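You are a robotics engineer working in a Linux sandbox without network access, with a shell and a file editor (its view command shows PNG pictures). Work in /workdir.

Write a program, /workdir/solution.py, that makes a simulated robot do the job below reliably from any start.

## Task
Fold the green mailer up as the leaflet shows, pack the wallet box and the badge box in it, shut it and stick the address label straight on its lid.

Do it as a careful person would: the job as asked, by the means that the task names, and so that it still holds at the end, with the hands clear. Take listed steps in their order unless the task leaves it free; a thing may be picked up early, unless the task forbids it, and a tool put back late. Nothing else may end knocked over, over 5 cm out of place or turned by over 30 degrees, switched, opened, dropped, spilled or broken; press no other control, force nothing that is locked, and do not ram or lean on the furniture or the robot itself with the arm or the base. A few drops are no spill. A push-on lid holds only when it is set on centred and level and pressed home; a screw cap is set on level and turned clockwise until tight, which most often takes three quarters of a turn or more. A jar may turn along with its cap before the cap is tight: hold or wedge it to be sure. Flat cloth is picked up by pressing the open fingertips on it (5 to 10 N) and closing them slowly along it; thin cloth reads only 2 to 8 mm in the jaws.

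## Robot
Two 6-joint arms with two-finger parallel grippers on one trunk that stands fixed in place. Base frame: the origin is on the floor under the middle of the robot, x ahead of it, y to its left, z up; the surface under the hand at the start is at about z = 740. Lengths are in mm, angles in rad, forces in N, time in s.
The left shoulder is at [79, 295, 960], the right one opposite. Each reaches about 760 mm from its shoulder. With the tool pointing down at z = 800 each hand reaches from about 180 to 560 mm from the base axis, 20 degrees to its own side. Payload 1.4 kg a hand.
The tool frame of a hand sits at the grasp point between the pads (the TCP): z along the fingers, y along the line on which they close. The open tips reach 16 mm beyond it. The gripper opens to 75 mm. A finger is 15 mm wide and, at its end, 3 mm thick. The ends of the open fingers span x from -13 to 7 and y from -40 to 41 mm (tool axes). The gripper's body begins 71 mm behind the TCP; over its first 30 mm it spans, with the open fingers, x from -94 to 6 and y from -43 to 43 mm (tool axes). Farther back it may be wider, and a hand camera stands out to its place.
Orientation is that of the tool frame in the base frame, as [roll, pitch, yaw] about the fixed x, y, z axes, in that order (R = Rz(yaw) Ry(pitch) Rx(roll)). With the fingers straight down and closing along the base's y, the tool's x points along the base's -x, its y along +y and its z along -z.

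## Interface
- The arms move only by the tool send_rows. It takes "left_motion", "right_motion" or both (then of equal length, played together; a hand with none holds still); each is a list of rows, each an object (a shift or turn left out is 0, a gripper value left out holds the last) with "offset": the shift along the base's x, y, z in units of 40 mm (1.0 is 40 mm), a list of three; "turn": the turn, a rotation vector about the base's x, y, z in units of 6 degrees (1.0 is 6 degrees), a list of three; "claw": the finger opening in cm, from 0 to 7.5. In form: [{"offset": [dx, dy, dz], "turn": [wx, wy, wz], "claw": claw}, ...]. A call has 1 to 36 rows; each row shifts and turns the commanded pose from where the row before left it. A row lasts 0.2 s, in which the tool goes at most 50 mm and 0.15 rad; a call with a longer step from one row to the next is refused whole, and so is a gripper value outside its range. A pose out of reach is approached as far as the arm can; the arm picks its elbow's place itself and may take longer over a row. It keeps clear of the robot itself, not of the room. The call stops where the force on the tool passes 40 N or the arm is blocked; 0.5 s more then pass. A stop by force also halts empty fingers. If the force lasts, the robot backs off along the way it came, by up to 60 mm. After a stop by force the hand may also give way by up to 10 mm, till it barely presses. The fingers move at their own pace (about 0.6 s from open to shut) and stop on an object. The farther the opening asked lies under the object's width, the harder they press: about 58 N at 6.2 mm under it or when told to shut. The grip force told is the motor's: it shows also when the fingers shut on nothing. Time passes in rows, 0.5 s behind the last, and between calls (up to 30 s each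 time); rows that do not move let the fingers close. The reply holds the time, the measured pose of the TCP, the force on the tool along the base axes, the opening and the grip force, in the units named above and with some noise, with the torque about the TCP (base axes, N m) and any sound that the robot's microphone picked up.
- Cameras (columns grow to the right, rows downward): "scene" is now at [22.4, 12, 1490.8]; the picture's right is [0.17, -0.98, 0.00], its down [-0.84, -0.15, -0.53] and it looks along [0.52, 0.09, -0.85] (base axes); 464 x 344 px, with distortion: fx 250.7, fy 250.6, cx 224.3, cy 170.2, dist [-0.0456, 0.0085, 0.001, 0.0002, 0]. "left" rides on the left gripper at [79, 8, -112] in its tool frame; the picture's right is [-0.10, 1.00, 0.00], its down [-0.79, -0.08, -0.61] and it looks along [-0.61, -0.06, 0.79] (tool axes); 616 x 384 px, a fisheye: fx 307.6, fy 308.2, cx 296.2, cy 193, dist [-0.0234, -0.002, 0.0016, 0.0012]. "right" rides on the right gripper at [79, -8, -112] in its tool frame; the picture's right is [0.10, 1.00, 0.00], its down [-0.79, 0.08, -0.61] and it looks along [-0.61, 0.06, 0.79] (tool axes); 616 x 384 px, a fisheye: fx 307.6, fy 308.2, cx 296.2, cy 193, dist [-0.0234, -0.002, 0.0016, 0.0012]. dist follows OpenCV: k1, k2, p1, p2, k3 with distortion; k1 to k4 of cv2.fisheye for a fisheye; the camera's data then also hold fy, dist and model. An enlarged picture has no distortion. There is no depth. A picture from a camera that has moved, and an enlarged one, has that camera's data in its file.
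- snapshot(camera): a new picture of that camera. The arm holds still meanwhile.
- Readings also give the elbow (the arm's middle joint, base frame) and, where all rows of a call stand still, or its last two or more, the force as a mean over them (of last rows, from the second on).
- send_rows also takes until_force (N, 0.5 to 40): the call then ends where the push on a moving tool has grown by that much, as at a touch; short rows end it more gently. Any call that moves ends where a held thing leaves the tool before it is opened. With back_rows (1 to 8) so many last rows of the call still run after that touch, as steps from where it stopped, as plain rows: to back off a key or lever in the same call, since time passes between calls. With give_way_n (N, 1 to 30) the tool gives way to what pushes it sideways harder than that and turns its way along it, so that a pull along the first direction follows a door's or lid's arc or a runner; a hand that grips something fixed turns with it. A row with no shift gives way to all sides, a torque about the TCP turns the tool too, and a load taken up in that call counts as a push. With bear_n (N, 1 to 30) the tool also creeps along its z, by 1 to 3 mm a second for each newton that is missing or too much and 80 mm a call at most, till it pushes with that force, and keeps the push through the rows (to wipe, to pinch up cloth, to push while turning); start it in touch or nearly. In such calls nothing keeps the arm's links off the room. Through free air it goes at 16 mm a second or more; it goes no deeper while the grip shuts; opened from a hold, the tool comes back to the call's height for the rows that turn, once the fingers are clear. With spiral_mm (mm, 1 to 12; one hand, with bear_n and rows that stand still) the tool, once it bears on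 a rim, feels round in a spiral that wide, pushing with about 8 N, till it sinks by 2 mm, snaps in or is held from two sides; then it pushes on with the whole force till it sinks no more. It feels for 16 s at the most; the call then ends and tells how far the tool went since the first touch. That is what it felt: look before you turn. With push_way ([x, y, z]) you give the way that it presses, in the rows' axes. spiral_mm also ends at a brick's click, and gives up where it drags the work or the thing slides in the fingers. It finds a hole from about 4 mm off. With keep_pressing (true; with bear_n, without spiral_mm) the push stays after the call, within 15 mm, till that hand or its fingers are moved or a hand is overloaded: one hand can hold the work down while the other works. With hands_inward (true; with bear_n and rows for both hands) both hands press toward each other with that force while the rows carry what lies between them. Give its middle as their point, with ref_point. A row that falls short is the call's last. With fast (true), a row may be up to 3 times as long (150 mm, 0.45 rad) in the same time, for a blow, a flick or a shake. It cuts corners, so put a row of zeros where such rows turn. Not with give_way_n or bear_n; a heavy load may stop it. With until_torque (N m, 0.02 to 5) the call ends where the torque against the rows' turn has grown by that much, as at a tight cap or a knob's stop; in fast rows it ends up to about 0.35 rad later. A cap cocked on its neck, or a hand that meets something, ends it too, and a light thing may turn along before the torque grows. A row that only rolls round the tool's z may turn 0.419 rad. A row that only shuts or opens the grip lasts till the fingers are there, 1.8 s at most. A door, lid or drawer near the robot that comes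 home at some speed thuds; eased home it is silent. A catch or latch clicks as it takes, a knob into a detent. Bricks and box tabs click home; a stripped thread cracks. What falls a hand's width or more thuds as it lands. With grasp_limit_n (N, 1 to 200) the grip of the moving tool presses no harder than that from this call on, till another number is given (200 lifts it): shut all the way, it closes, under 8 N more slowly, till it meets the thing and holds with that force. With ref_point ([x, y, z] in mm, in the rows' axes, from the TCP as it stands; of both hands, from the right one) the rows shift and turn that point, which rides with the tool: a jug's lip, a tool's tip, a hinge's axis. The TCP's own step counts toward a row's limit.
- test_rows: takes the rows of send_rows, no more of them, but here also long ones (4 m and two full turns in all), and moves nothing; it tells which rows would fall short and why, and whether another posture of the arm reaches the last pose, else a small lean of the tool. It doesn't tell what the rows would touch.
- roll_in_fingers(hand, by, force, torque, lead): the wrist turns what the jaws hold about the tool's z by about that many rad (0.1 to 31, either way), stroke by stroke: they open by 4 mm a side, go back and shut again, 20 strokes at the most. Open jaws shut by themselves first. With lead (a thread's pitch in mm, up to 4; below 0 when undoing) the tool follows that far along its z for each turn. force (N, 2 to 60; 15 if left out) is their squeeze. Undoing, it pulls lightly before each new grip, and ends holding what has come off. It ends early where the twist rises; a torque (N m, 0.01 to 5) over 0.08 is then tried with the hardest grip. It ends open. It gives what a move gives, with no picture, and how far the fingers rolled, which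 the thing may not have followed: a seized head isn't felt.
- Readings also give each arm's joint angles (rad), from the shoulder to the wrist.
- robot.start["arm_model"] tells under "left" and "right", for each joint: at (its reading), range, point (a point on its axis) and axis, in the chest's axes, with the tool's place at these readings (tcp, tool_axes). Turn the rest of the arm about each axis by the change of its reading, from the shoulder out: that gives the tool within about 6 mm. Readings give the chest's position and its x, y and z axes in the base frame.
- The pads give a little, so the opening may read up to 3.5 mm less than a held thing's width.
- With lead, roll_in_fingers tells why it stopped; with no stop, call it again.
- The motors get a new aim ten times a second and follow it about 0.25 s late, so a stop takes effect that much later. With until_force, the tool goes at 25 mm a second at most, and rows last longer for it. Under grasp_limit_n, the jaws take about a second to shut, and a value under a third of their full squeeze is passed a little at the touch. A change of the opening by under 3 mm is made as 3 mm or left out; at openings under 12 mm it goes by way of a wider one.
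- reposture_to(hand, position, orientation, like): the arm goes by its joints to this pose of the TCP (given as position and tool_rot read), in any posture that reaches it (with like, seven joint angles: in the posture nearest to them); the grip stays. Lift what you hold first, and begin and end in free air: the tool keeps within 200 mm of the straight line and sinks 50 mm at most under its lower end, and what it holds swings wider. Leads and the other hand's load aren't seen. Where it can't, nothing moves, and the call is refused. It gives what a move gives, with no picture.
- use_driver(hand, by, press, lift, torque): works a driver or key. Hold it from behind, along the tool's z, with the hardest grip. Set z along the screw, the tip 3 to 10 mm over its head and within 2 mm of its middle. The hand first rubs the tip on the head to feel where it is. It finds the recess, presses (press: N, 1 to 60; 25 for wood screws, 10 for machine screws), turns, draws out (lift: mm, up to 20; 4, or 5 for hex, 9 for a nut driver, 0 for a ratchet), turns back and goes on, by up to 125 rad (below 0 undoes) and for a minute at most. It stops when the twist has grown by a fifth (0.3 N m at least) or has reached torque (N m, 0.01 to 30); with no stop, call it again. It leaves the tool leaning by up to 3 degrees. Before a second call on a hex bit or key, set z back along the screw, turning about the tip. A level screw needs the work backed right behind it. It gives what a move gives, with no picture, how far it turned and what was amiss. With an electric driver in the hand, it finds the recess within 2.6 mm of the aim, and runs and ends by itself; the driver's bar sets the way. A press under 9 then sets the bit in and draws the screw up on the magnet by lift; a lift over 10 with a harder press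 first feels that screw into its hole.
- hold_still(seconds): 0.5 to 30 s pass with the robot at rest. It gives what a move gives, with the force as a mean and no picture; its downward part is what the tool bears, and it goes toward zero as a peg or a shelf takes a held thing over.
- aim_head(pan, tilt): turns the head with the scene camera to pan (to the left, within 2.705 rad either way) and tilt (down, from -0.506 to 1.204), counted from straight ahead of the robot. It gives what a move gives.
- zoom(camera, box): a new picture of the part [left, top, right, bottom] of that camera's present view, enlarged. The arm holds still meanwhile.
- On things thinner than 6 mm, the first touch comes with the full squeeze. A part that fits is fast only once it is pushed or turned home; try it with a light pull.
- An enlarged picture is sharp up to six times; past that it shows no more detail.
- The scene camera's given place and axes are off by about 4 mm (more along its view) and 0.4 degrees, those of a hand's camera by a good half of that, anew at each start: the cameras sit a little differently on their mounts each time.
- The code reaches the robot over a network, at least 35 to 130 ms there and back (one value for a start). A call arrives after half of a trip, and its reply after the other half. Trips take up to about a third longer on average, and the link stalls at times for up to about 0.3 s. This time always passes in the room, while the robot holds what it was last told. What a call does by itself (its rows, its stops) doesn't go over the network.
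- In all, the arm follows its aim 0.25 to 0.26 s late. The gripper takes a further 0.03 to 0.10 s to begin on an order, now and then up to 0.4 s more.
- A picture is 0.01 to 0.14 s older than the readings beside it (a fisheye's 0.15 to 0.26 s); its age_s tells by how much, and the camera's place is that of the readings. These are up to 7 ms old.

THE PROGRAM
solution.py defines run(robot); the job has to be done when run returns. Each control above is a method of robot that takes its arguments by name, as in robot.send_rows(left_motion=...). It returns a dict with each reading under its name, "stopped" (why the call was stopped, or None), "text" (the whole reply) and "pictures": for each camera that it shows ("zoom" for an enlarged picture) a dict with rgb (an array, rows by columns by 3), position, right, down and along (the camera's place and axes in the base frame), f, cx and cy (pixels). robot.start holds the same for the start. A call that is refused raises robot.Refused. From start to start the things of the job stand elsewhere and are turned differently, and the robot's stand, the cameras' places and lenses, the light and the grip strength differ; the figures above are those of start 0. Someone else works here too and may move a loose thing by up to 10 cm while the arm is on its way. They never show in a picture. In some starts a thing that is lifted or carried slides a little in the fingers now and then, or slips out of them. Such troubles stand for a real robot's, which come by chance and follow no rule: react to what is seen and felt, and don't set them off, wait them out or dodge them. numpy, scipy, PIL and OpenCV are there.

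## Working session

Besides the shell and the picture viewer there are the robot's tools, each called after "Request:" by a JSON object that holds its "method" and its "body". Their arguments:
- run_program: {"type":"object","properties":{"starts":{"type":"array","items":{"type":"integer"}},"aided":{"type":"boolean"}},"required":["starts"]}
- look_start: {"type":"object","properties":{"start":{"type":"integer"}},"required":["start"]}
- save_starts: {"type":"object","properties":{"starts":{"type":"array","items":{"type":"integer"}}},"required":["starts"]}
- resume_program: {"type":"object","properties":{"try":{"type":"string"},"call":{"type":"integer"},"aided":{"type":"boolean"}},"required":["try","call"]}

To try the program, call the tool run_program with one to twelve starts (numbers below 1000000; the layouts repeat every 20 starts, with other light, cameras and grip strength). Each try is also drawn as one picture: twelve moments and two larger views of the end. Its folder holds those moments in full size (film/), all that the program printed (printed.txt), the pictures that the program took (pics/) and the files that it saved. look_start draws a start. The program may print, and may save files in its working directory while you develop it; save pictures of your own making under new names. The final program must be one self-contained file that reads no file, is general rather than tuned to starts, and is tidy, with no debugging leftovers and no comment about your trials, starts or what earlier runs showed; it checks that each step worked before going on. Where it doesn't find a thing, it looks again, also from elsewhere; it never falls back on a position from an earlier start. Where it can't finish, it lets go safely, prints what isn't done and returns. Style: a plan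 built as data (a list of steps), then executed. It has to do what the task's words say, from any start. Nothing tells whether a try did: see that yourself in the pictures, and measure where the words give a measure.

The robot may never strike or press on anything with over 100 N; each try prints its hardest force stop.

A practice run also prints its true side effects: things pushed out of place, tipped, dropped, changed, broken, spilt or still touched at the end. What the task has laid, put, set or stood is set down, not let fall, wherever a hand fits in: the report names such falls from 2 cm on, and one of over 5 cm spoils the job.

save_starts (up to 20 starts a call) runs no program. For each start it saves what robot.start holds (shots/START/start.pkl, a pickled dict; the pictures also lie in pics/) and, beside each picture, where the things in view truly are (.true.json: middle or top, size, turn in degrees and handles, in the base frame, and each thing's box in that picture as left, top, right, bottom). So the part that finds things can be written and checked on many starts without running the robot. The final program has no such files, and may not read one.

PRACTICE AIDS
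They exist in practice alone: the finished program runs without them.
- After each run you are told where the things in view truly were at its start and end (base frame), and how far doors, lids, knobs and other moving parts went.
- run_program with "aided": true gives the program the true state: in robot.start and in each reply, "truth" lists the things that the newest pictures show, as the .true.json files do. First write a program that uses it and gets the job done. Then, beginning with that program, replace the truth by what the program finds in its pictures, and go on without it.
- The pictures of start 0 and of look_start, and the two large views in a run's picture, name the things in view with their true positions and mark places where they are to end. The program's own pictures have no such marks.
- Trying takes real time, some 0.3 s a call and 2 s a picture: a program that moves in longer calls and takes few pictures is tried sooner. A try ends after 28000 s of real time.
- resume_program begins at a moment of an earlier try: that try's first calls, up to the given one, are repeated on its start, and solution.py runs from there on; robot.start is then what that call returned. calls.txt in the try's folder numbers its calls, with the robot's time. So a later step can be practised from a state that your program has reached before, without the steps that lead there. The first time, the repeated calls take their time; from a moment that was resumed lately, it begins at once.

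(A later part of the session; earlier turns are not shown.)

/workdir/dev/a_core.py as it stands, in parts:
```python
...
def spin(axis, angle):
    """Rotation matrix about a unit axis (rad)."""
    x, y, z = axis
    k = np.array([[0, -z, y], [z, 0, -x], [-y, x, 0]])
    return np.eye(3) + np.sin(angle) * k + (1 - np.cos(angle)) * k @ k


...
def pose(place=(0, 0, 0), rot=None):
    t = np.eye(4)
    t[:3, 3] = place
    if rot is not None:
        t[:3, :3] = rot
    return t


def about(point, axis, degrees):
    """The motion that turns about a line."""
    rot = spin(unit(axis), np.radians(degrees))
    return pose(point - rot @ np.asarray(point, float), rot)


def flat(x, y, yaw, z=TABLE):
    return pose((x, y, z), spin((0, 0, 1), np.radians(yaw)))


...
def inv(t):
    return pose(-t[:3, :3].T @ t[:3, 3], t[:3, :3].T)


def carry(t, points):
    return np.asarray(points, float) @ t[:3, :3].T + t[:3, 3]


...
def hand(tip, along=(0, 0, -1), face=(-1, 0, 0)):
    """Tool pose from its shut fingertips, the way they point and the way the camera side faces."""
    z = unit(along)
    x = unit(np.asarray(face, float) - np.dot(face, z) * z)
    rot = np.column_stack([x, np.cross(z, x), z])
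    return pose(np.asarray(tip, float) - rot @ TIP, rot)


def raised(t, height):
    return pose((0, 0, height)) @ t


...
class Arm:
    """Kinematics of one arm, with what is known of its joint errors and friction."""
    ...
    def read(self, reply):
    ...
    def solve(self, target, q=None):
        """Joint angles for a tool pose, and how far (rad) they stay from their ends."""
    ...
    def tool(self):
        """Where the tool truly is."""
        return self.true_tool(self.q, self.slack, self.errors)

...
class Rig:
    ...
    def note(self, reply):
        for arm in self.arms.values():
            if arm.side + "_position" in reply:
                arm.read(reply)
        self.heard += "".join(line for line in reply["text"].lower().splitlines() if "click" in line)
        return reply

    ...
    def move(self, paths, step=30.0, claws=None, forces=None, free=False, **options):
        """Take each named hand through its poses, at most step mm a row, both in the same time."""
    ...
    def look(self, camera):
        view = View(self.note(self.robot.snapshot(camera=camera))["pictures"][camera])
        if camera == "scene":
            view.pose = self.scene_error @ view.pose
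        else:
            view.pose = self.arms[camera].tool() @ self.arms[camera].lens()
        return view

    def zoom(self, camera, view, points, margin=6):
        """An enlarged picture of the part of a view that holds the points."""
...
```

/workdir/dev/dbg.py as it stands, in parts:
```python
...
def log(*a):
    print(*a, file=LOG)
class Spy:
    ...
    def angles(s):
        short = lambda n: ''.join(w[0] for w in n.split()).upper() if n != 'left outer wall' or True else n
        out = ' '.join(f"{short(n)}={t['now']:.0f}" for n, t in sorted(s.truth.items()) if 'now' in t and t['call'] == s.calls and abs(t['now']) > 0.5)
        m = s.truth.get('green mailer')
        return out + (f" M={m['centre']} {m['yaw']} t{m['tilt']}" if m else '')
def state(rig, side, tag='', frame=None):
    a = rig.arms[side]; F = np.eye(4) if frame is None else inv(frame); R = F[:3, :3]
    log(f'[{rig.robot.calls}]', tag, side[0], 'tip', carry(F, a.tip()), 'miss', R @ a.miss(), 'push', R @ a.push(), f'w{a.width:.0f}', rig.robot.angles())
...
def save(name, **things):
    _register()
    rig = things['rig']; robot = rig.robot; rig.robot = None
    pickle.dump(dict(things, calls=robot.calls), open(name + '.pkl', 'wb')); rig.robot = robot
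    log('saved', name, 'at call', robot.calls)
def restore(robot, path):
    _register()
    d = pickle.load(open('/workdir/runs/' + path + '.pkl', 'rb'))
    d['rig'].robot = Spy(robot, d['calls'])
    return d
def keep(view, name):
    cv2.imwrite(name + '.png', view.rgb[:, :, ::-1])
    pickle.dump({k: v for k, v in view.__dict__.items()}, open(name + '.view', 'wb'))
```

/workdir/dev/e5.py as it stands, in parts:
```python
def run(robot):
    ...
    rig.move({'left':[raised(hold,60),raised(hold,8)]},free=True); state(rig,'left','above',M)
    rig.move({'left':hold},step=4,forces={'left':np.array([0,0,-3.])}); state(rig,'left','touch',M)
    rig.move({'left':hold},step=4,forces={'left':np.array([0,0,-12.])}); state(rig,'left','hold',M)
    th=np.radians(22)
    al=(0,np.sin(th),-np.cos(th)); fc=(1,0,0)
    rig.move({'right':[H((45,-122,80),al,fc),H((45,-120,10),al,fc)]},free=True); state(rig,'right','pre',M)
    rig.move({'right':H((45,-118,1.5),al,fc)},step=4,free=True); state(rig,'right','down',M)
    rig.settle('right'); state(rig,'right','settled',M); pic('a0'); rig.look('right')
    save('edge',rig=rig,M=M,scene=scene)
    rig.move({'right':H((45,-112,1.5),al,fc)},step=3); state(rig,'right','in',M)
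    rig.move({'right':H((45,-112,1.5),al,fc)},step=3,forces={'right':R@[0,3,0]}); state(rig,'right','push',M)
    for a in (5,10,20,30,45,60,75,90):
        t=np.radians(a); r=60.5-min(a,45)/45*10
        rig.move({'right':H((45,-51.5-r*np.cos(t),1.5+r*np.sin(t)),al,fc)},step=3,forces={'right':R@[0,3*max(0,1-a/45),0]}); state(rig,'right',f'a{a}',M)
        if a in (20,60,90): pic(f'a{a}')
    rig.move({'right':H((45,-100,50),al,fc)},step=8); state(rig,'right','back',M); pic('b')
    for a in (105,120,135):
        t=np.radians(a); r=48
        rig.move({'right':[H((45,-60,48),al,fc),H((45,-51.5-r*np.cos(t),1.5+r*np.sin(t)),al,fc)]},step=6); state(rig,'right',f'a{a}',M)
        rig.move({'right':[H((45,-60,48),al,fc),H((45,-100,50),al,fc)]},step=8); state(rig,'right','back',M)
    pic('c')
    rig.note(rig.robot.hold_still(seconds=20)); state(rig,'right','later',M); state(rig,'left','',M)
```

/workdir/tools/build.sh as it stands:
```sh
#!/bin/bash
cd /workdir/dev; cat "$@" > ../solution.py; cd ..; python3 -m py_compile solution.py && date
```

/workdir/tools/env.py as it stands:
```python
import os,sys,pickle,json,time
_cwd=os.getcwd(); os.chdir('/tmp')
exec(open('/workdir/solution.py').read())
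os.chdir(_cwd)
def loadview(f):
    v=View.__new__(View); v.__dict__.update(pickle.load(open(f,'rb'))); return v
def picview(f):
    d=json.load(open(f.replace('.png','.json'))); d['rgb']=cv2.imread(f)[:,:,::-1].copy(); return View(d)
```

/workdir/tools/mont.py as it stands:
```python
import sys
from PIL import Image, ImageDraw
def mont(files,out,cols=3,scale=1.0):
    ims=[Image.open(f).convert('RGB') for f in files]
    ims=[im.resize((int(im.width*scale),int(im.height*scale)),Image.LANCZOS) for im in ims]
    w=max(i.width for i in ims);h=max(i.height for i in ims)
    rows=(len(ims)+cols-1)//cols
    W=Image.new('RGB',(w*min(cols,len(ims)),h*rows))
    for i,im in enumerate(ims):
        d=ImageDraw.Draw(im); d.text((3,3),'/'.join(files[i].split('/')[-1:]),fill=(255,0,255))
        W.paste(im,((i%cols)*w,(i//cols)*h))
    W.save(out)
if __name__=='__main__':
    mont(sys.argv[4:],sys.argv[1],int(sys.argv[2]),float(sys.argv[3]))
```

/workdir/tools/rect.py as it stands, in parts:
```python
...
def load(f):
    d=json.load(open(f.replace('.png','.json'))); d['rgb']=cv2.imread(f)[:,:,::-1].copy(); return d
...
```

```bash
cd /workdir/runs/011_start14 && cat log.txt; python3 ../../tools/mont.py /tmp/m.png 3 1 a1.png a2.png a3.png p60.png p90.png b.png
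```

```text
[31] above l tip [-55.7  -1.2  11.7] miss [ 0.7  1.2 -0.7] push [ 0.4  0.  -1. ] w0  M=[406.0, 57.0, 741.0] -88.0 t0
[32] hold l tip [-59.2  -8.2   3.1] miss [ 4.2  8.2 -0.1] push [  1.8   0.1 -14.2] w0  M=[406.0, 57.0, 741.0] -88.0 t0
[34] pre r tip [214.8 -31.1   6.1] miss [1.2 3.1 3.9] push [-0.1 -0.  -0.3] w0  M=[406.0, 57.0, 741.0] -88.0 t0
[35] down r tip [215.3 -34.3  -0.9] miss [-1.3  6.3  1.4] push [-0.5 -0.  -2.4] w0  M=[406.0, 57.0, 741.0] -88.0 t0
[36] push r tip [209.8 -32.7  -0.7] miss [-0.8  4.7  0.7] push [-3.5  0.8 -2.4] w0  M=[406.0, 57.0, 741.0] -88.0 t0
[37] a5 r tip [209.7 -32.9   6.4] miss [-0.9  4.9 -1.2] push [-3.7  0.5  0.6] w0 RIW=1 ROW=2 RWT=1 M=[406.0, 58.0, 741.0] -88.0 t0
[38] a10 r tip [209.  -32.8   9.9] miss [-0.9  4.8  0.6] push [-3.3  0.3  1.1] w0 RIW=2 ROW=2 RWT=3 M=[406.0, 58.0, 741.0] -88.0 t0
[39] a20 r tip [207.5 -32.5  19.5] miss [-2.1  4.5  1. ] push [-3.3 -0.1  0.5] w0 RIW=5 ROW=5 RWT=5 M=[406.0, 58.0, 741.0] -88.0 t0
[40] a30 r tip [187.1 -26.3  33. ] miss [13.8 -1.7 -3. ] push [-0.4 -0.1  0.3] w0  M=[406.0, 58.0, 741.0] -88.0 t0
[41] a40 r tip [180.3 -22.2  39.3] miss [14.6 -5.8 -0.8] push [-0.  -0.   0.3] w0  M=[406.0, 58.0, 741.0] -88.0 t0
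[43] off r tip [226.3 -25.4  28.3] miss [-1.3 -2.6  1.7] push [ 0. -0.  0.] w0  M=[406.0, 58.0, 741.0] -88.0 t0
[45] down r tip [219.3 -30.4  -0.4] miss [0.7 2.4 1.4] push [-0.5  0.2 -0.5] w0  M=[406.0, 58.0, 741.0] -88.0 t0
[46] under r tip [208.3 -26.3  -0.7] miss [-18.3  -1.7   2.7] push [-4.9  0.1 -2.4] w0  M=[406.0, 58.0, 741.0] -88.0 t0
[47] under r tip [189.2 -25.6  -0.7] miss [-39.2  -2.4   8.7] push [-11.    0.7  -4.2] w0  M=[409.0, 74.0, 741.0] -90.0 t0
[49] a30 r tip [181.4 -25.4  -0.1] miss [-52.6  -2.6  22.3] push [-13.6   0.1  -2.7] w0  M=[410.0, 82.0, 741.0] -90.0 t0
[50] a45 r tip [125.3 -33.9  27.9] miss [-3.4  5.9  5.4] push [-1.   0.3  1.2] w0 RIW=1 M=[410.0, 89.0, 741.0] -91.0 t0
[52] back r tip [137.  -32.7   3. ] miss [-2.   4.7  2. ] push [-0.5  0.3 -0.3] w0  M=[410.0, 89.0, 741.0] -91.0 t0
[53] a60 r tip [111.7 -24.6  44.1] miss [ 0.7 -3.4 -1.8] push [0.4 0.1 0.4] w0  M=[410.0, 89.0, 741.0] -91.0 t0
[55] back r tip [134.3 -30.    2.7] miss [0.7 2.  2.3] push [-0.   0.  -0.1] w0  M=[410.0, 89.0, 741.0] -91.0 t0
[56] a90 r tip [ 86.7 -25.6  52.2] miss [ 1.3 -2.4 -0.7] push [0.4 0.1 0.5] w0  M=[410.0, 89.0, 741.0] -91.0 t0
[58] back r tip [135.  -30.5   2.6] miss [0.  2.5 2.4] push [-0.   0.  -0.1] w0  M=[410.0, 89.0, 741.0] -91.0 t0
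[60] later r tip [135.  -30.5   3. ] miss [0.  2.5 2. ] push [-0.   0.  -0.1] w0  M=[410.0, 88.0, 741.0] -91.0 t0
[60]  l tip [-76.4  -4.1   2.6] miss [21.4  4.1  0.4] push [  3.4  -0.3 -15.6] w0  M=[410.0, 88.0, 741.0] -91.0 t0
saved side at call 60
```

View /tmp/m.png

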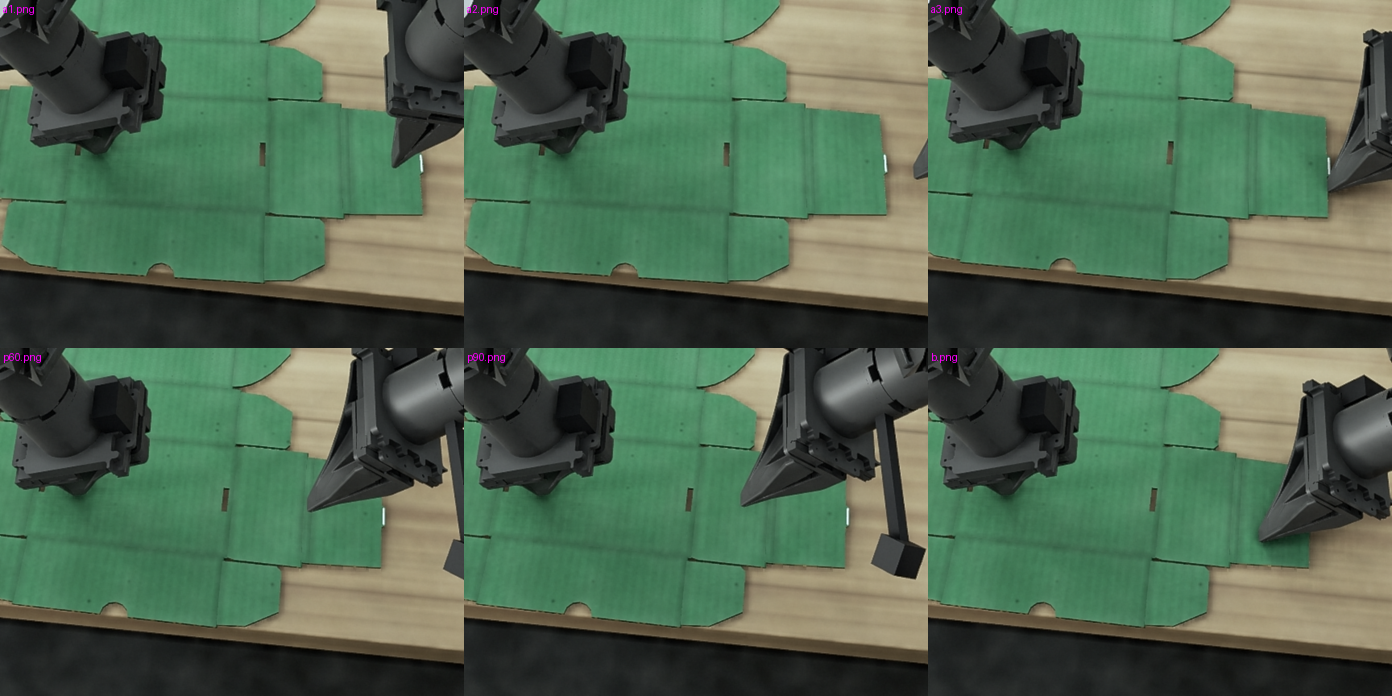

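```bash
cd /workdir && cat > dev/e7.py <<'EOF'
def run(robot):
    d=restore(robot,'009_start14/cal'); rig=d['rig']; M=d['blank']; R=M[:3,:3]
    L,Rt=rig.arms['left'],rig.arms['right']
    def H(tip,along=(0,0,-1),face=(0,-1,0)): return M@hand(tip,along,face)
    def pic(name,P=((-100,-120,0),(210,60,60))):
        keep(rig.zoom('scene',scene,carry(M,P)),name)
    hold=H((-55,0,3),(0.5,0,-1),(-1,0,0))
    rig.move({'left':[raised(hold,60),raised(hold,8)]},free=True)
    rig.move({'left':hold},step=4,forces={'left':np.array([0,0,-14.])}); state(rig,'left','hold',M)
    scene=rig.look('scene')
    F=lambda *v:{'right':R@np.array(v,float)}
    W=50
    def T(p,k,yaw,roll,beta):
        # finger k (+1: the one at larger mailer y) has its leading corner at p
        rot=spin((0,0,1),np.radians(yaw))@spin((0,1,0),np.radians(beta))@spin((1,0,0),np.radians(roll))@hand((0,0,0),(0,0,-1),(-1,0,0))[:3,:3]
        return M@pose(np.array(p,float)-rot@np.array([7,k*(W/2+1.5),16]),rot)
    def st(tag):
        state(rig,'right',tag,M); log('      A',carry(inv(M)@Rt.tool(),(7,W/2+1.5,16)),'B',carry(inv(M)@Rt.tool(),(7,-W/2-1.5,16)))
    log(Rt.solve(T((214,25,60),1,10,0,0)))
    rig.move({'right':[T((216,25,70),1,10,-2,-3),T((214,25,10),1,10,-2,-3)]},claws={'right':W},free=True); st('pre')
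    rig.move({'right':T((212,25,0),1,10,-2,-3)},step=4,forces=F(0,0,-2)); st('down')
    rig.move({'right':T((206,25,0),1,10,-2,-3)},step=3,forces=F(-5,0,-2)); st('push')
    rig.move({'right':T((206,25,13),1,10,12,-3)},step=4,forces=F(-5,0,0)); st('lift')
    rig.look('right')
    rig.move({'right':T((206,25,13),1,0,12,-3)},step=4,forces=F(-5,0,0)); st('both')
    rig.move({'right':T((205,-25,3),-1,-10,12,10)},step=4,forces=F(-4,0,0)); st('B')
    rig.move({'right':T((198,-25,3),-1,-10,0,40)},step=6,forces=F(-2,0,0)); st('tilt')
    rig.move({'right':T((180,-25,3),-1,0,0,50)},step=6); st('under'); rig.look('right')
    rig.move({'right':T((140,-25,3),-1,0,0,50)},step=6); st('under'); pic('a3')
    save('side',rig=rig,M=M,scene=scene)
    for a in (30,45,60,90,110):
        t=np.radians(a); r=50
        p=np.array([83+r*np.cos(t)+1.5*np.sin(t),-25,1.5+r*np.sin(t)-1.5*np.cos(t)])
        rig.move({'right':T(p,-1,0,0,50)},step=6); st(f'a{a}')
        if a>30:
            pic(f'p{a}')
            rig.move({'right':T((130,-25,4),-1,0,0,55)},step=8); st('back')
    pic('b')
    rig.note(rig.robot.hold_still(seconds=20)); st('later'); state(rig,'left','',M)
EOF
tools/build.sh a_core.py b_blank.py dbg.py cal_dev.py e7.py; python3 - <<'EOF'
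exec(open('/workdir/tools/env.py').read())
st=pickle.load(open('/workdir/shots/14/start.pkl','rb'))
A=Arm(st,'right'); M=flat(406,55,-88)
print(hand((0,0,0),(0,0,-1),(-1,0,0)))
for b in (0,50):
  for p in ((214,0,0),(60,0,50)):
    t=M@pose(p)@about(np.zeros(3),(0,1,0),b)@hand((0,0,0),(0,0,-1),(-1,0,0)); q,room=A.solve(t); print(b,p,np.degrees(q),room, t[:3,2])
EOF
```

```text
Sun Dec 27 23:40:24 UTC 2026
[[-1.   0.   0.   1.5]
 [ 0.   1.   0.   0. ]
 [ 0.   0.  -1.  16. ]
 [ 0.   0.   0.   1. ]]
0 (214, 0, 0) [ 15.1  38.1 108.5  33.4  90.  103.1] 0.2604975334072228 [ 0.  0. -1.]
0 (60, 0, 50) [ 35.5  43.2  85.4  51.4  90.  123.5] -0.09609302226334648 [ 0.  0. -1.]
50 (214, 0, 0) [ -4.4  55.4 106.6  25.6  40.4  80.1] 0.6612743309798457 [-0.   0.8 -0.6]
50 (60, 0, 50) [ 19.6  44.6 114.    1.6  43.1 116.3] 0.029606561023962197 [-0.   0.8 -0.6]
```

Request:
{"method": "resume_program", "body": {"try": "009_start14", "call": 30, "aided": true}}

```text
start 14: the program ran to its end; ended at 115 s after 30 calls; force stops 0; side effects: order box is still touched; order box right inner is still touched; picture: runs/012_start14/film.png
truly, at the start (base frame, mm): green mailer middle [406.0, 57.0, 741.0], turned -88.0 degrees; wallet box middle [450.0, 349.0, 749.0], turned -94.0 degrees; green mailer inside top [410.0, 58.0, 743.0], turned -88.0 degrees; badge box middle [563.0, 351.0, 748.0], turned -160.0 degrees; address label middle [511.0, -311.0, 815.0], turned -75.0 degrees; green mailer right front ear middle [331.0, -48.0, 741.0], turned to -0.0 degrees (shut 90.0, open 0.0); green mailer front wall middle [326.0, 54.0, 741.0], turned to 0.0 degrees (shut 90.0, open 0.0); green mailer right outer wall middle [410.0, -56.0, 741.0], turned to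 -0.0 degrees (shut 90.0, open 0.0); green mailer right wall top middle [412.0, -88.0, 741.0], turned to -0.0 degrees (shut 90.0, open 0.0); green mailer right inner wall middle [413.0, -120.0, 741.0], turned to -0.0 degrees (shut 90.0, open 0.0); green mailer right back ear middle [490.0, -42.0, 741.0], turned to 0.0 degrees (shut 90.0, open 0.0); green mailer left front ear middle [323.0, 157.0, 741.0], turned to -0.0 degrees (shut 90.0, open 0.0); green mailer back wall middle [487.0, 60.0, 741.0], turned to -0.0 degrees (shut 90.0, open 0.0); green mailer left outer wall middle [402.0, 170.0, 741.0], turned to -0.0 degrees (shut 90.0, open 0.0); green mailer left wall top middle [401.0, 203.0, 741.0], turned to -0.0 degrees (shut 90.0, open 0.0); green mailer right lid wing middle [570.0, -30.0, 741.0], turned to 0.0 degrees (shut 90.0, open 0.0)
truly, at the end (base frame, mm): green mailer middle [407.0, 57.0, 741.0], turned -87.0 degrees; wallet box middle [450.0, 349.0, 749.0], turned -94.0 degrees; green mailer inside top [411.0, 58.0, 743.0], turned -87.0 degrees; badge box middle [563.0, 351.0, 748.0], turned -160.0 degrees; address label middle [511.0, -311.0, 815.0], turned -75.0 degrees; green mailer left outer wall middle [402.0, 170.0, 741.0], turned to 0.0 degrees (shut 90.0, open 0.0); green mailer right outer wall middle [413.0, -55.0, 742.0], turned to 0.0 degrees (shut 90.0, open 0.0); green mailer right wall top middle [414.0, -88.0, 742.0], turned to -0.0 degrees (shut 90.0, open 0.0); green mailer left front ear middle [323.0, 156.0, 742.0], turned to 0.0 degrees (shut 90.0, open 0.0); green mailer left wall top middle [400.0, 203.0, 742.0], turned to -0.0 degrees (shut 90.0, open 0.0); green mailer right inner wall middle [416.0, -120.0, 741.0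], turned to 0.0 degrees (shut 90.0, open 0.0); green mailer left back ear middle [482.0, 164.0, 742.0], turned to 0.0 degrees (shut 90.0, open 0.0); green mailer front wall middle [327.0, 54.0, 742.0], turned to 0.0 degrees (shut 90.0, open 0.0); green mailer right front ear middle [333.0, -49.0, 742.0], turned to -0.0 degrees (shut 90.0, open 0.0); green mailer right back ear middle [492.0, -41.0, 742.0], turned to -0.0 degrees (shut 90.0, open 0.0); green mailer back wall middle [488.0, 61.0, 741.0], turned to 0.0 degrees (shut 90.0, open 0.0)
truly, parts that move: green mailer right front ear turns from 90 (shut) to 0 (open) degrees: -0 at the start, -0 to -0 on the way, -0 at the end; green mailer front wall turns from 90 (shut) to 0 (open) degrees: 0 at the start, 0 to 0 on the way, 0 at the end; green mailer right outer wall turns from 90 (shut) to 0 (open) degrees: -0 at the start, -0 to 3.1 on the way, 0 at the end; green mailer right wall top turns from 90 (shut) to 0 (open) degrees: -0 at the start, -0.1 to 3 on the way, -0 at the end; green mailer right inner wall turns from 90 (shut) to 0 (open) degrees: -0 at the start, -0 to 2.7 on the way, 0 at the end; green mailer right back ear turns from 90 (shut) to 0 (open) degrees: 0 at the start, 0 to 0 on the way, -0 at the end; green mailer left front ear turns from 90 (shut) to 0 (open) degrees: -0 at the start, -0 to -0 on the way, 0 at the end; green mailer back wall turns from 90 (shut) to 0 (open) degrees: -0 at the start, -0 to -0 on the way, 0 at the end
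```

```bash
cd /workdir/runs/012_start14 && cat log.txt; python3 ../../tools/mont.py /tmp/m.png 3 1 pics/*_right.png a3.png p60.png p90.png b.png
```

```text
[32] hold l tip [-58.5  -8.6   3.1] miss [ 3.5  8.6 -0.1] push [  1.8   0.2 -16.3] w0  M=[406.0, 57.0, 741.0] -88.0 t0
(array([0.2, 0.5, 1.8, 0.8, 1.6, 1.6]), np.float64(0.4618771641591768))
[34] pre r tip [224.   -4.9   7.3] miss [-0.   4.8  3.9] push [-0.   0.  -0.3] w50  M=[406.0, 57.0, 741.0] -88.0 t0
      A [214.   20.2   5.9] B [223.2 -31.9   8.1]
[35] down r tip [224.9  -8.2   0.3] miss [-2.9  8.1  0.9] push [-0.6  0.5 -3.3] w50  M=[406.0, 57.0, 741.0] -88.0 t0
      A [214.9  16.9  -1.5] B [224.  -35.2   1.5]
[36] push r tip [216.1  -6.3   0.9] miss [-0.2  6.2  0.3] push [-3.7  0.7 -2.2] w50  M=[407.0, 58.0, 741.0] -88.0 t0
      A [206.4  18.8  -1.1] B [215.  -33.3   2.5]
[37] lift r tip [215.4  -4.    6.4] miss [0.8 4.5 1.4] push [-4.2  0.6 -0.5] w50 RIW=3 ROW=3 RWT=3 M=[407.0, 58.0, 741.0] -87.0 t0
      A [205.4  20.7  11.3] B [214.5 -30.5   1. ]
[39] both r tip [211.6  -5.    7.2] miss [0.1 4.1 0.6] push [-3.8 -0.3 -0.1] w50 RIW=1 RWT=1 M=[407.0, 58.0, 741.0] -87.0 t0
      A [205.3  20.9  12.1] B [207.  -31.1   1.6]
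[40] B r tip [217.2  -5.    6.3] miss [-1.4  4.4  1.2] push [-4.2  0.5  0.2] w50 RIW=1 ROW=1 M=[407.0, 58.0, 741.0] -87.0 t0
      A [216.3  21.3  12.5] B [207.3 -29.8   1.8]
[41] tilt r tip [210.2   6.7   7.7] miss [-3.5 -6.3 -8.2] push [-3.6  0.6 -1.7] w50 RIW=1 RWT=1 M=[407.0, 58.0, 741.0] -87.0 t0
      A [211.   33.5  11.2] B [201.2 -18.5  11.3]
[42] under r tip [197.7  18.3  23.9] miss [-14.1 -16.8 -25.1] push [-13.7   3.3  -7. ] w50 RIW=1 RWT=1 M=[407.0, 58.0, 741.0] -87.0 t0
      A [195.3  45.   28. ] B [192.9  -8.   28. ]
[44] under r tip [158.7  30.4  26.1] miss [-15.1 -28.9 -27.3] push [-11.6   1.9  -5.7] w50 RIW=1 RWT=1 M=[407.0, 58.0, 741.0] -87.0 t0
      A [156.8  56.9  31.5] B [153.4   4.   29. ]
saved side at call 45
[46] a30 r tip [132.8  10.2  25.1] miss [-2.2 -8.7 -4.1] push [-0.6 -0.2 -0.2] w50 RIW=1 RWT=1 M=[407.0, 58.0, 741.0] -87.0 t0
      A [129.6  36.7  29.6] B [128.8 -16.3  28.9]
[47] a45 r tip [125.   -0.3  27.6] miss [-2.1  1.8  4. ] push [ 0.  -0.   0.1] w50 RIW=1 RWT=1 M=[407.0, 58.0, 741.0] -87.0 t0
      A [121.5  26.3  31.4] B [121.3 -26.7  32. ]
[49] back r tip [133.    7.3  48.7] miss [  0.1  -5.8 -49.2] push [-6.7  5.4 -7.6] w49 RIW=1 RWT=1 M=[407.0, 58.0, 741.0] -87.0 t0
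      A [130.6  33.9  53.4] B [130.5 -19.1  53.7]
[50] a60 r tip [114.7   0.4  39.4] miss [-1.9  1.1  0.4] push [-0.7  0.1 -0.5] w50 RIW=1 RWT=1 M=[407.0, 58.0, 741.0] -87.0 t0
      A [111.3  26.9  43.4] B [111.1 -26.1  43.9]
[52] back r tip [127.    5.1  49.7] miss [  6.2  -3.6 -50.2] push [-5.7  5.3 -7.7] w49 RIW=1 RWT=1 M=[407.0, 58.0, 741.0] -87.0 t0
      A [124.1  31.6  54.5] B [124.9 -21.4  54.8]
[53] a90 r tip [89.7 -2.9 45.3] miss [-1.6  4.4  2. ] push [-0.2  0.2 -0.3] w50 RIW=1 RWT=1 M=[407.0, 58.0, 741.0] -87.0 t0
      A [86.1 23.7 49. ] B [ 86.2 -29.3  50. ]
[55] back r tip [117.1   2.6  53.5] miss [ 16.1  -1.1 -54.1] push [-0.5  4.5 -8.1] w49 RIW=1 RWT=1 M=[407.0, 58.0, 741.0] -87.0 t0
      A [113.6  29.   58.6] B [116.  -23.9  58.5]
[56] a110 r tip [74.1 -3.7 42.4] miss [-3.2  5.2  2.4] push [-0.9  0.1 -0.4] w50  M=[407.0, 58.0, 741.0] -87.0 t0
      A [69.6 22.5 47.4] B [ 71.4 -30.4  45.8]
[58] back r tip [107.5  -1.8  59.8] miss [ 25.6   3.3 -60.3] push [ 4.8  4.8 -8.9] w50  M=[407.0, 58.0, 741.0] -87.0 t0
      A [103.6  24.5  64.9] B [107.3 -28.4  64.8]
[60] later r tip [107.9  -0.8  60.1] miss [ 25.2   2.3 -60.6] push [ 4.4  5.1 -9.1] w50  M=[407.0, 57.0, 741.0] -87.0 t0
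      A [104.   25.5  65.2] B [107.7 -27.4  65.1]
[60]  l tip [-58.7  -7.4   2.7] miss [3.7 7.4 0.3] push [  1.7   0.2 -16.1] w0  M=[407.0, 57.0, 741.0] -87.0 t0
```

View /tmp/m.png

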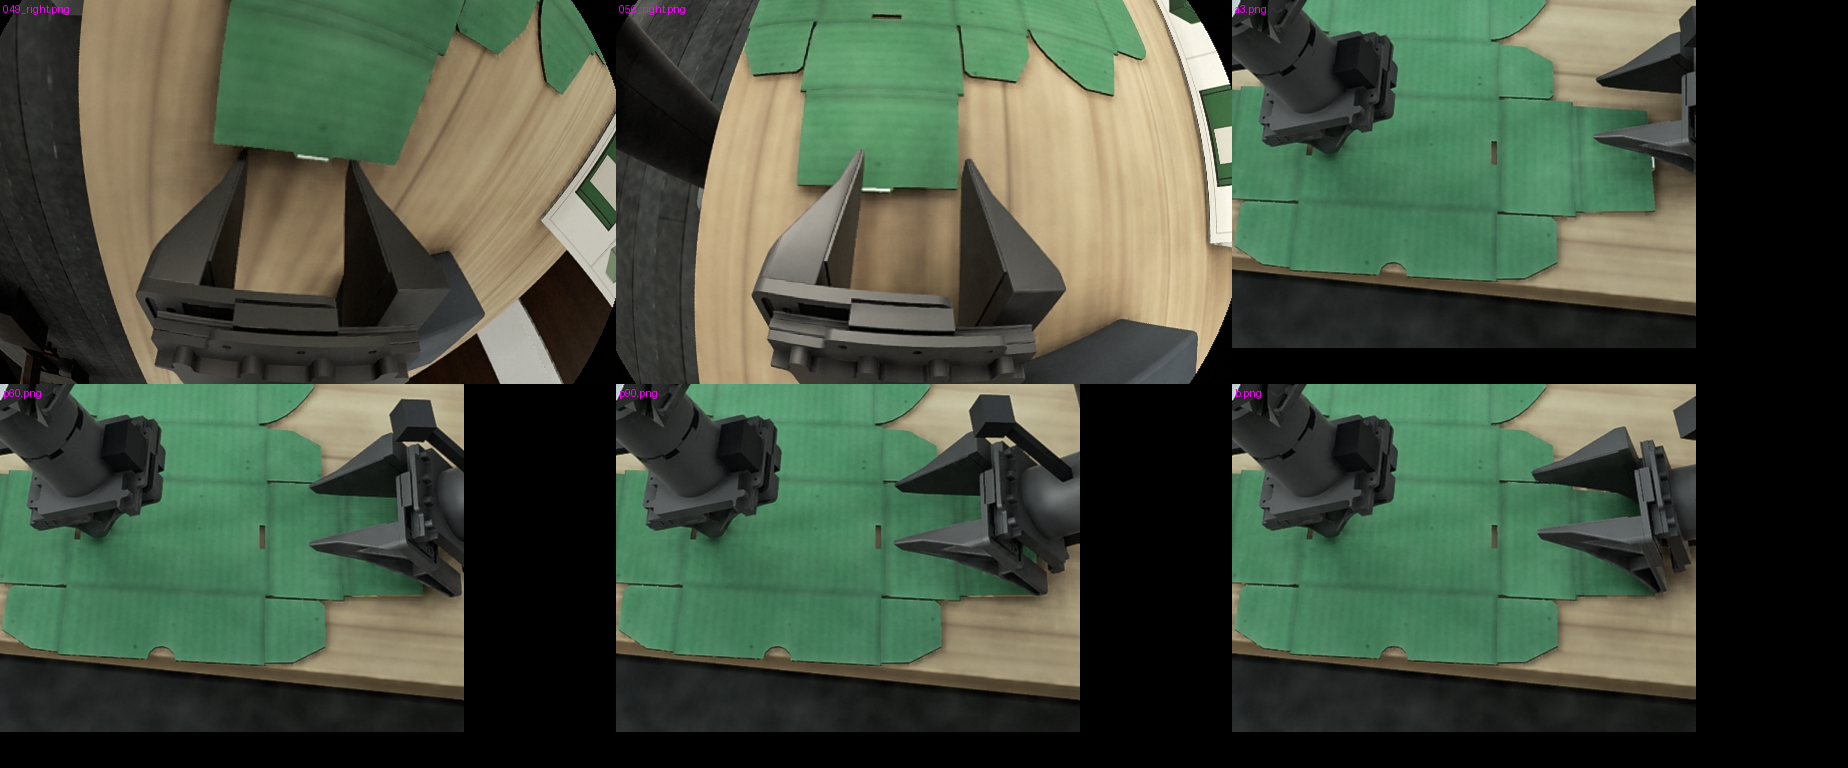

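```bash
cd /workdir && python3 - <<'EOF'
s=open('dev/dbg.py').read()
s=s.replace("""f"{short(n)}={t['now']:.0f}\"""","""f"{short(n)}={t['now']:.1f}\"""").replace("abs(t['now']) > 0.5","abs(t['now']) > 0.3")
open('dev/dbg.py','w').write(s)
s=open('dev/e7.py').read()
i=s.index("    rig.move({'right':T((206,25,13),1,10,12,-3)}")
s=s[:i]+'''    save('edge',rig=rig,M=M,scene=scene)
    v=rig.look('right')
    def z(n): keep(rig.zoom('right',rig.look('right'),carry(Rt.tool(),[(7,-35,25),(7,35,0)])),n)
    z('z0')
    for h in (3,6,9):
        rig.move({'right':T((206,25,h),1,10,h*0.9,-3)},step=4,forces=F(-5,0,0)); st('lift')
    z('z1')
    for i in range(3):
        rig.note(rig.robot.hold_still(seconds=2)); st('wait')
    for y in (7,4,1,-2,-5):
        rig.move({'right':T((206,25,9),1,y,8,-3)},step=4,forces=F(-5,0,0)); st(f'yaw{y}')
    z('z2')
'''
open('dev/e7.py','w').write(s)
EOF
tools/build.sh a_core.py b_blank.py dbg.py cal_dev.py e7.py
```

```text
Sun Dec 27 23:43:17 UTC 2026
```

Request:
{"method": "resume_program", "body": {"try": "009_start14", "call": 30, "aided": true}}

```text
start 14: the program ran to its end; ended at 76 s after 24 calls; force stops 0; side effects: order box is still touched; order box right inner is still touched; picture: runs/013_start14/film.png
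truly, at the start (base frame, mm): green mailer middle [406.0, 57.0, 741.0], turned -88.0 degrees; wallet box middle [450.0, 349.0, 749.0], turned -94.0 degrees; green mailer inside top [410.0, 58.0, 743.0], turned -88.0 degrees; badge box middle [563.0, 351.0, 748.0], turned -160.0 degrees; address label middle [511.0, -311.0, 815.0], turned -75.0 degrees; green mailer right front ear middle [331.0, -48.0, 741.0], turned to -0.0 degrees (shut 90.0, open 0.0); green mailer front wall middle [326.0, 54.0, 741.0], turned to 0.0 degrees (shut 90.0, open 0.0); green mailer right outer wall middle [410.0, -56.0, 741.0], turned to -0.0 degrees (shut 90.0, open 0.0); green mailer right wall top middle [412.0, -88.0, 741.0], turned to -0.0 degrees (shut 90.0, open 0.0); green mailer right inner wall middle [413.0, -120.0, 741.0], turned to -0.0 degrees (shut 90.0, open 0.0); green mailer right back ear middle [490.0, -42.0, 741.0], turned to 0.0 degrees (shut 90.0, open 0.0); green mailer left front ear middle [323.0, 157.0, 741.0], turned to -0.0 degrees (shut 90.0, open 0.0); green mailer back wall middle [487.0, 60.0, 741.0], turned to -0.0 degrees (shut 90.0, open 0.0); green mailer left outer wall middle [402.0, 170.0, 741.0], turned to -0.0 degrees (shut 90.0, open 0.0); green mailer left wall top middle [401.0, 203.0, 741.0], turned to -0.0 degrees (shut 90.0, open 0.0); green mailer right lid wing middle [570.0, -30.0, 741.0], turned to 0.0 degrees (shut 90.0, open 0.0)
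truly, at the end (base frame, mm): green mailer middle [407.0, 58.0, 741.0], turned -87.0 degrees; wallet box middle [450.0, 349.0, 749.0], turned -94.0 degrees; green mailer inside top [411.0, 58.0, 743.0], turned -87.0 degrees; badge box middle [563.0, 351.0, 748.0], turned -160.0 degrees; address label middle [511.0, -311.0, 815.0], turned -75.0 degrees; green mailer right inner wall middle [415.0, -119.0, 747.0], turned to 2.4 degrees (shut 90.0, open 0.0); green mailer left outer wall middle [402.0, 171.0, 741.0], turned to 0.0 degrees (shut 90.0, open 0.0); green mailer right wall top middle [413.0, -88.0, 743.0], turned to 2.7 degrees (shut 90.0, open 0.0); green mailer left front ear middle [323.0, 157.0, 742.0], turned to 0.0 degrees (shut 90.0, open 0.0); green mailer left wall top middle [400.0, 204.0, 742.0], turned to -0.0 degrees (shut 90.0, open 0.0); green mailer left back ear middle [482.0, 164.0, 742.0], turned to 0.0 degrees (shut 90.0, open 0.0); green mailer front wall middle [326.0, 54.0, 742.0], turned to 0.0 degrees (shut 90.0, open 0.0); green mailer right outer wall middle [412.0, -55.0, 742.0], turned to 1.6 degrees (shut 90.0, open 0.0); green mailer back wall middle [488.0, 62.0, 742.0], turned to 0.0 degrees (shut 90.0, open 0.0); green mailer left inner wall middle [399.0, 236.0, 742.0], turned to -0.0 degrees (shut 90.0, open 0.0); green mailer right front ear middle [332.0, -48.0, 742.0], turned to -0.0 degrees (shut 90.0, open 0.0)
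truly, parts that move: green mailer right front ear turns from 90 (shut) to 0 (open) degrees: -0 at the start, -0 to -0 on the way, -0 at the end; green mailer front wall turns from 90 (shut) to 0 (open) degrees: 0 at the start, 0 to 0 on the way, 0 at the end; green mailer right outer wall turns from 90 (shut) to 0 (open) degrees: -0 at the start, -0 to 2.4 on the way, 1.6 at the end; green mailer right wall top turns from 90 (shut) to 0 (open) degrees: -0 at the start, -0 to 2.7 on the way, 2.7 at the end; green mailer right inner wall turns from 90 (shut) to 0 (open) degrees: -0 at the start, -0 to 2.4 on the way, 2.4 at the end; green mailer right back ear turns from 90 (shut) to 0 (open) degrees: 0 at the start, 0 to 0 on the way, 0 at the end; green mailer left front ear turns from 90 (shut) to 0 (open) degrees: -0 at the start, -0 to -0 on the way, 0 at the end; green mailer back wall turns from 90 (shut) to 0 (open) degrees: -0 at the start, -0 to -0 on the way, 0 at the end
```

```bash
cd /workdir/runs/013_start14 && cat log.txt | sed 's/M=.*//' | paste - - | cut -c1-220; python3 ../../tools/mont.py /tmp/m.png 2 1.3 z?.png
```

```text
[32] hold l tip [-58.   -7.3   3. ] miss [ 3.   7.3 -0. ] push [  1.8   0.2 -16.2] w0  	(array([0.2, 0.5, 1.8, 0.8, 1.6, 1.6]), np.float64(0.4618771641591768))
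[34] pre r tip [224.   -4.9   7.2] miss [-0.   4.7  4. ] push [-0.   0.  -0.3] w50  	      A [214.   20.2   5.8] B [223.2 -31.9   8. ]
[35] down r tip [224.9  -8.2   0.3] miss [-2.9  8.1  0.9] push [-0.6  0.5 -3.3] w50  	      A [214.9  16.9  -1.5] B [224.  -35.2   1.5]
[36] push r tip [216.3  -5.7   1.1] miss [-0.3  5.5  0.1] push [-3.7  0.2 -2. ] w50  	      A [206.5  19.5  -0.6] B [215.1 -32.7   2.4]
saved edge at call 36	[40] lift r tip [215.6  -3.5   1.3] miss [0.5 3.4 0.7] push [-4.2  0.7 -0.6] w50 RIW=0.5 ROW=0.6 RWT=0.6 
      A [206.2  21.9   1.9] B [214.1 -30.5   0.3]	[41] lift r tip [215.6  -2.9   1.7] miss [0.6 2.9 2.1] push [-4.1  0.7  0.8] w50 RIW=1.0 ROW=0.9 RWT=1.1 
      A [206.   22.4   3.4] B [214.2 -29.8  -0.5]	[42] lift r tip [215.6  -3.7   4.7] miss [0.5 3.8 0.9] push [-4.3  0.5 -0.8] w50 RIW=1.8 ROW=2.4 RWT=2.0 
      A [205.9  21.4   7.8] B [214.5 -30.5   1. ]	[45] wait r tip [215.5  -3.6   4.7] miss [0.6 3.8 0.9] push [-4.3  0.5 -0.8] w50 RIW=1.9 ROW=2.4 RWT=2.1 
      A [205.8  21.4   7.8] B [214.4 -30.4   1. ]	[46] wait r tip [215.6  -3.9   4.6] miss [0.5 4.  0.9] push [-4.3  0.4 -0.9] w50 RIW=1.9 ROW=2.4 RWT=2.1 
      A [205.9  21.2   7.8] B [214.5 -30.6   0.9]	[47] wait r tip [215.6  -3.9   4.7] miss [0.5 4.  0.8] push [-4.3  0.5 -1. ] w50 RIW=2.0 ROW=2.4 RWT=2.2 
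      A [205.9  21.2   7.9] B [214.4 -30.6   1. ]	[48] yaw7 r tip [214.2  -4.6   5.5] miss [0.6 4.2 0.1] push [-3.9 -0.2 -0.6] w50 RIW=2.3 ROW=2.3 RWT=2.6 
      A [205.8  21.    8.7] B [211.7 -31.3   1.8]	[49] yaw4 r tip [213.   -4.8   5.7] miss [ 0.5  4.  -0.1] push [-3.7 -0.3 -0.5] w50 RIW=2.4 ROW=2.4 RWT=2.7 
      A [205.8  21.1   8.9] B [209.1 -31.3   2.1]	[50] yaw1 r tip [211.9  -4.1   5.6] miss [ 0.2  3.  -0. ] push [-3.9 -0.4 -0.3] w50 RIW=2.4 ROW=2.0 RWT=2.7 
      A [205.7  22.    8.8] B [207.1 -30.5   1.9]	[51] yaw-2 r tip [212.3  -3.9   5.6] miss [-1.5  2.5  0.1] push [-4.  -0.3 -0.2] w50 RIW=2.4 ROW=1.8 RWT=2.7 
      A [207.   22.4   8.7] B [206.7 -30.1   1.7]	[52] yaw-5 r tip [213.9  -5.3   4.5] miss [-4.5  3.6  1.1] push [-4.5 -0.6 -0.3] w50 RIW=2.4 ROW=1.6 RWT=2.7 
      A [210.   21.3   7.7] B [206.9 -31.1   0.6]	
```

View /tmp/m.png

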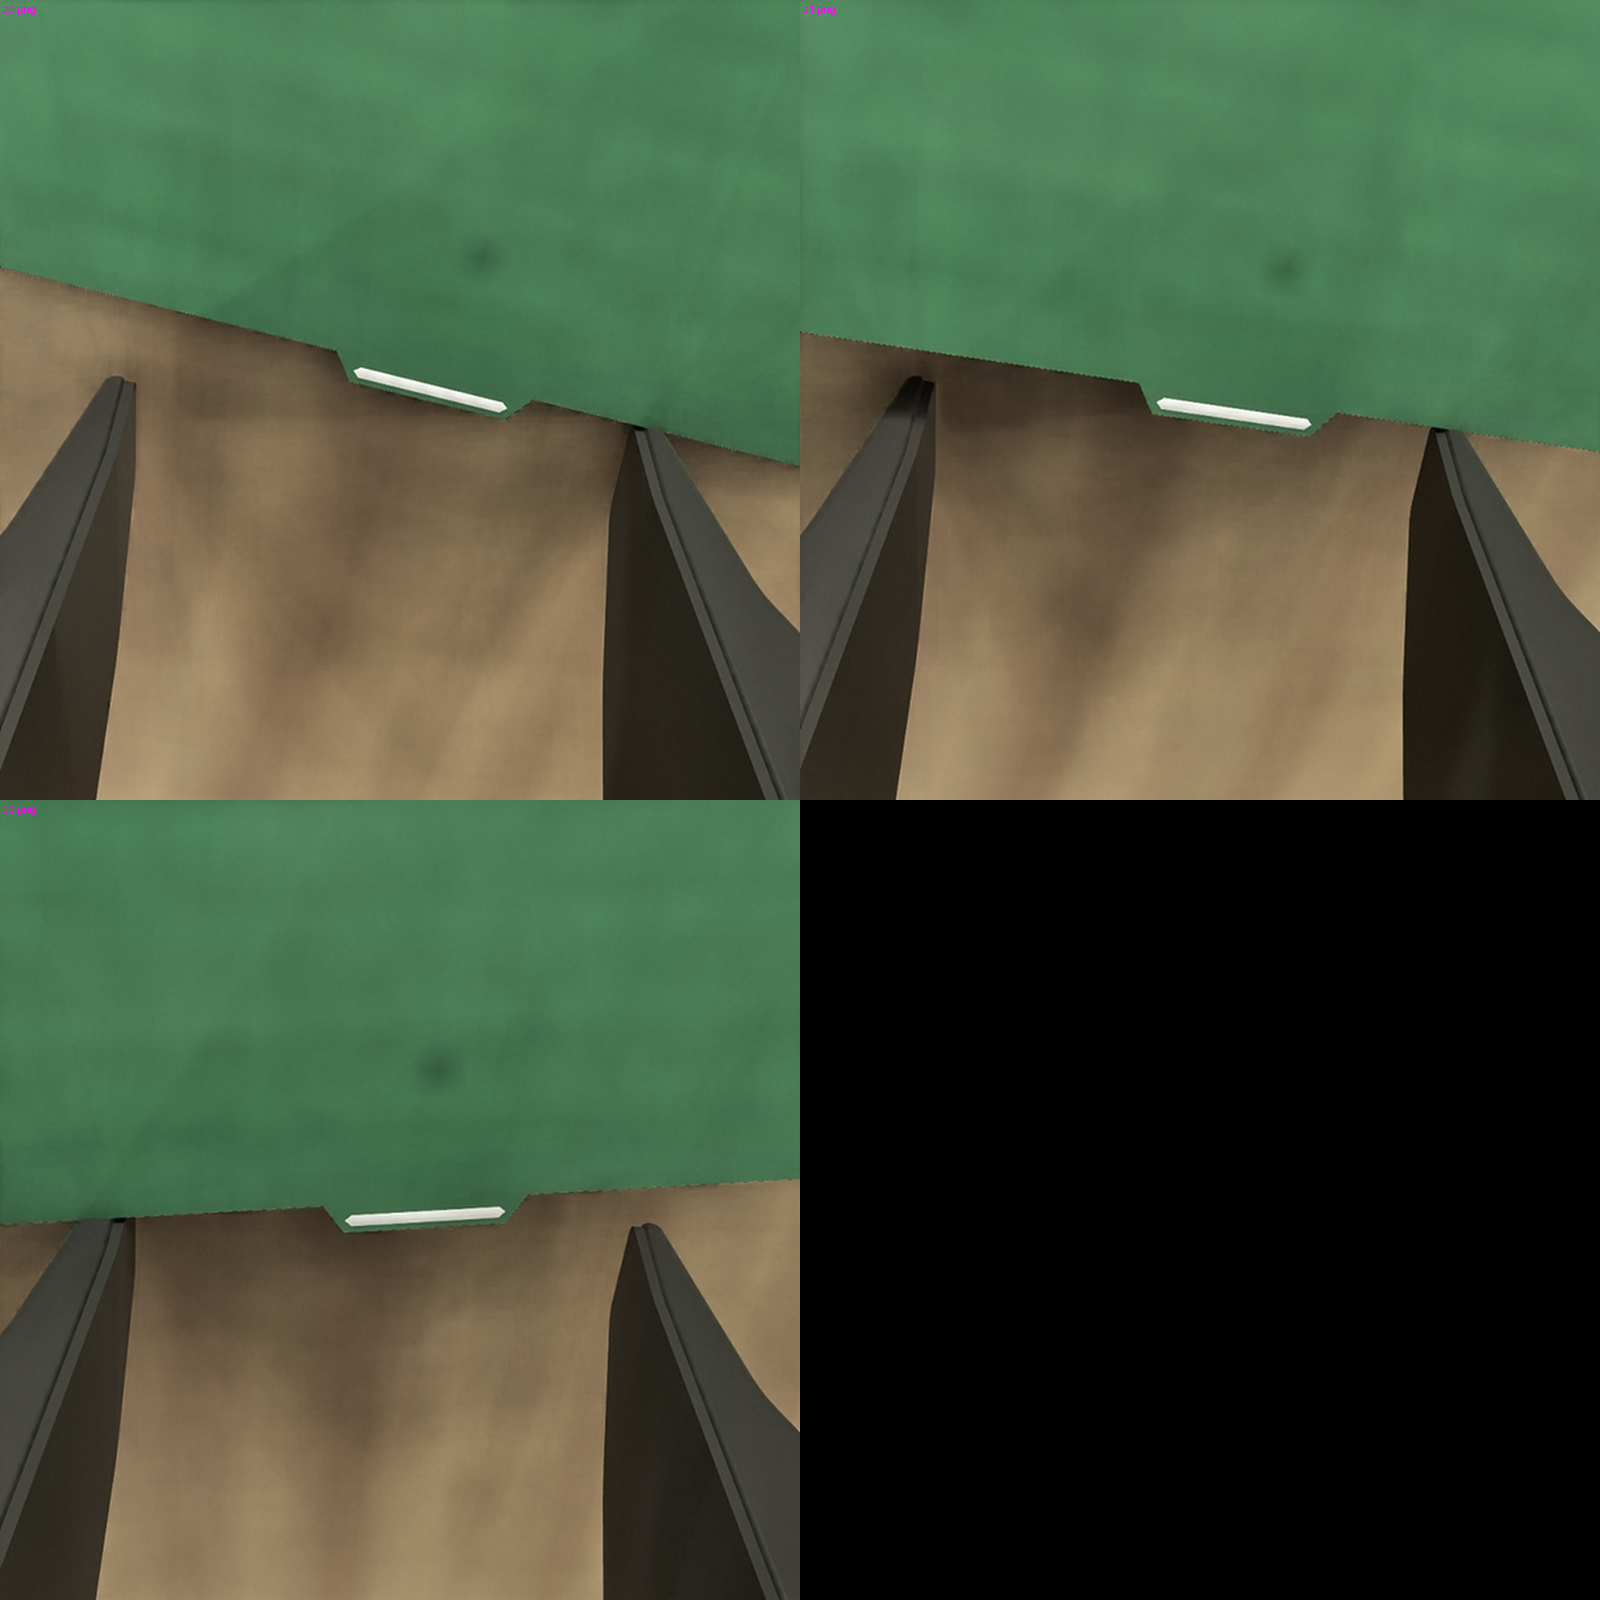

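```bash
cd /workdir && cat > dev/e8.py <<'EOF'
def run(robot):
    d=restore(robot,'013_start14/edge'); rig=d['rig']; M=d['M']; R=M[:3,:3]; scene=d['scene']
    L,Rt=rig.arms['left'],rig.arms['right']
    def pic(name,P=((-100,-120,0),(210,60,60))):
        keep(rig.zoom('scene',scene,carry(M,P)),name)
    F=lambda *v:{'right':R@np.array(v,float)}
    W=50
    def T(p,k,yaw,roll,beta):
        rot=spin((0,0,1),np.radians(yaw))@spin((0,1,0),np.radians(beta))@spin((1,0,0),np.radians(roll))@hand((0,0,0),(0,0,-1),(-1,0,0))[:3,:3]
        return M@pose(np.array(p,float)-rot@np.array([7,k*(W/2+1.5),16]),rot)
    def st(tag):
        state(rig,'right',tag,M)
    rig.move({'right':[T((206,25,9),1,10,8,-3),T((206,25,9),1,0,8,-3),T((206,-27,1.5),-1,-8,8,0)]},step=4,forces=F(-5,0,0)); st('B')
    rig.move({'right':T((201,-27,3),-1,-8,2,30)},step=6,forces=F(-3,0,0)); st('tilt')
    rig.move({'right':T((195,-27,15),-1,-8,0,30)},step=6,forces=F(-2,0,0)); st('up')
    rig.move({'right':T((185,-27,15),-1,0,0,30)},step=6); st('under'); pic('a0')
    for x in (160,135,115,100):
        rig.move({'right':T((x,-27,8),-1,0,0,30)},step=8); st(f'in{x}'); pic(f'p{x}')
        rig.move({'right':T((x+45,-27,4),-1,0,0,30)},step=8); st('back')
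    save('side',rig=rig,M=M,scene=scene)
    rig.move({'right':T((190,-27,4),-1,0,0,30)},step=8); st('back')
    pic('b')
    for s in (2,10,30):
        rig.note(rig.robot.hold_still(seconds=s)); st('later')
    state(rig,'left','',M)
EOF
tools/build.sh a_core.py b_blank.py dbg.py cal_dev.py e8.py
```

```text
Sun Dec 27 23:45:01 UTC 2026
```

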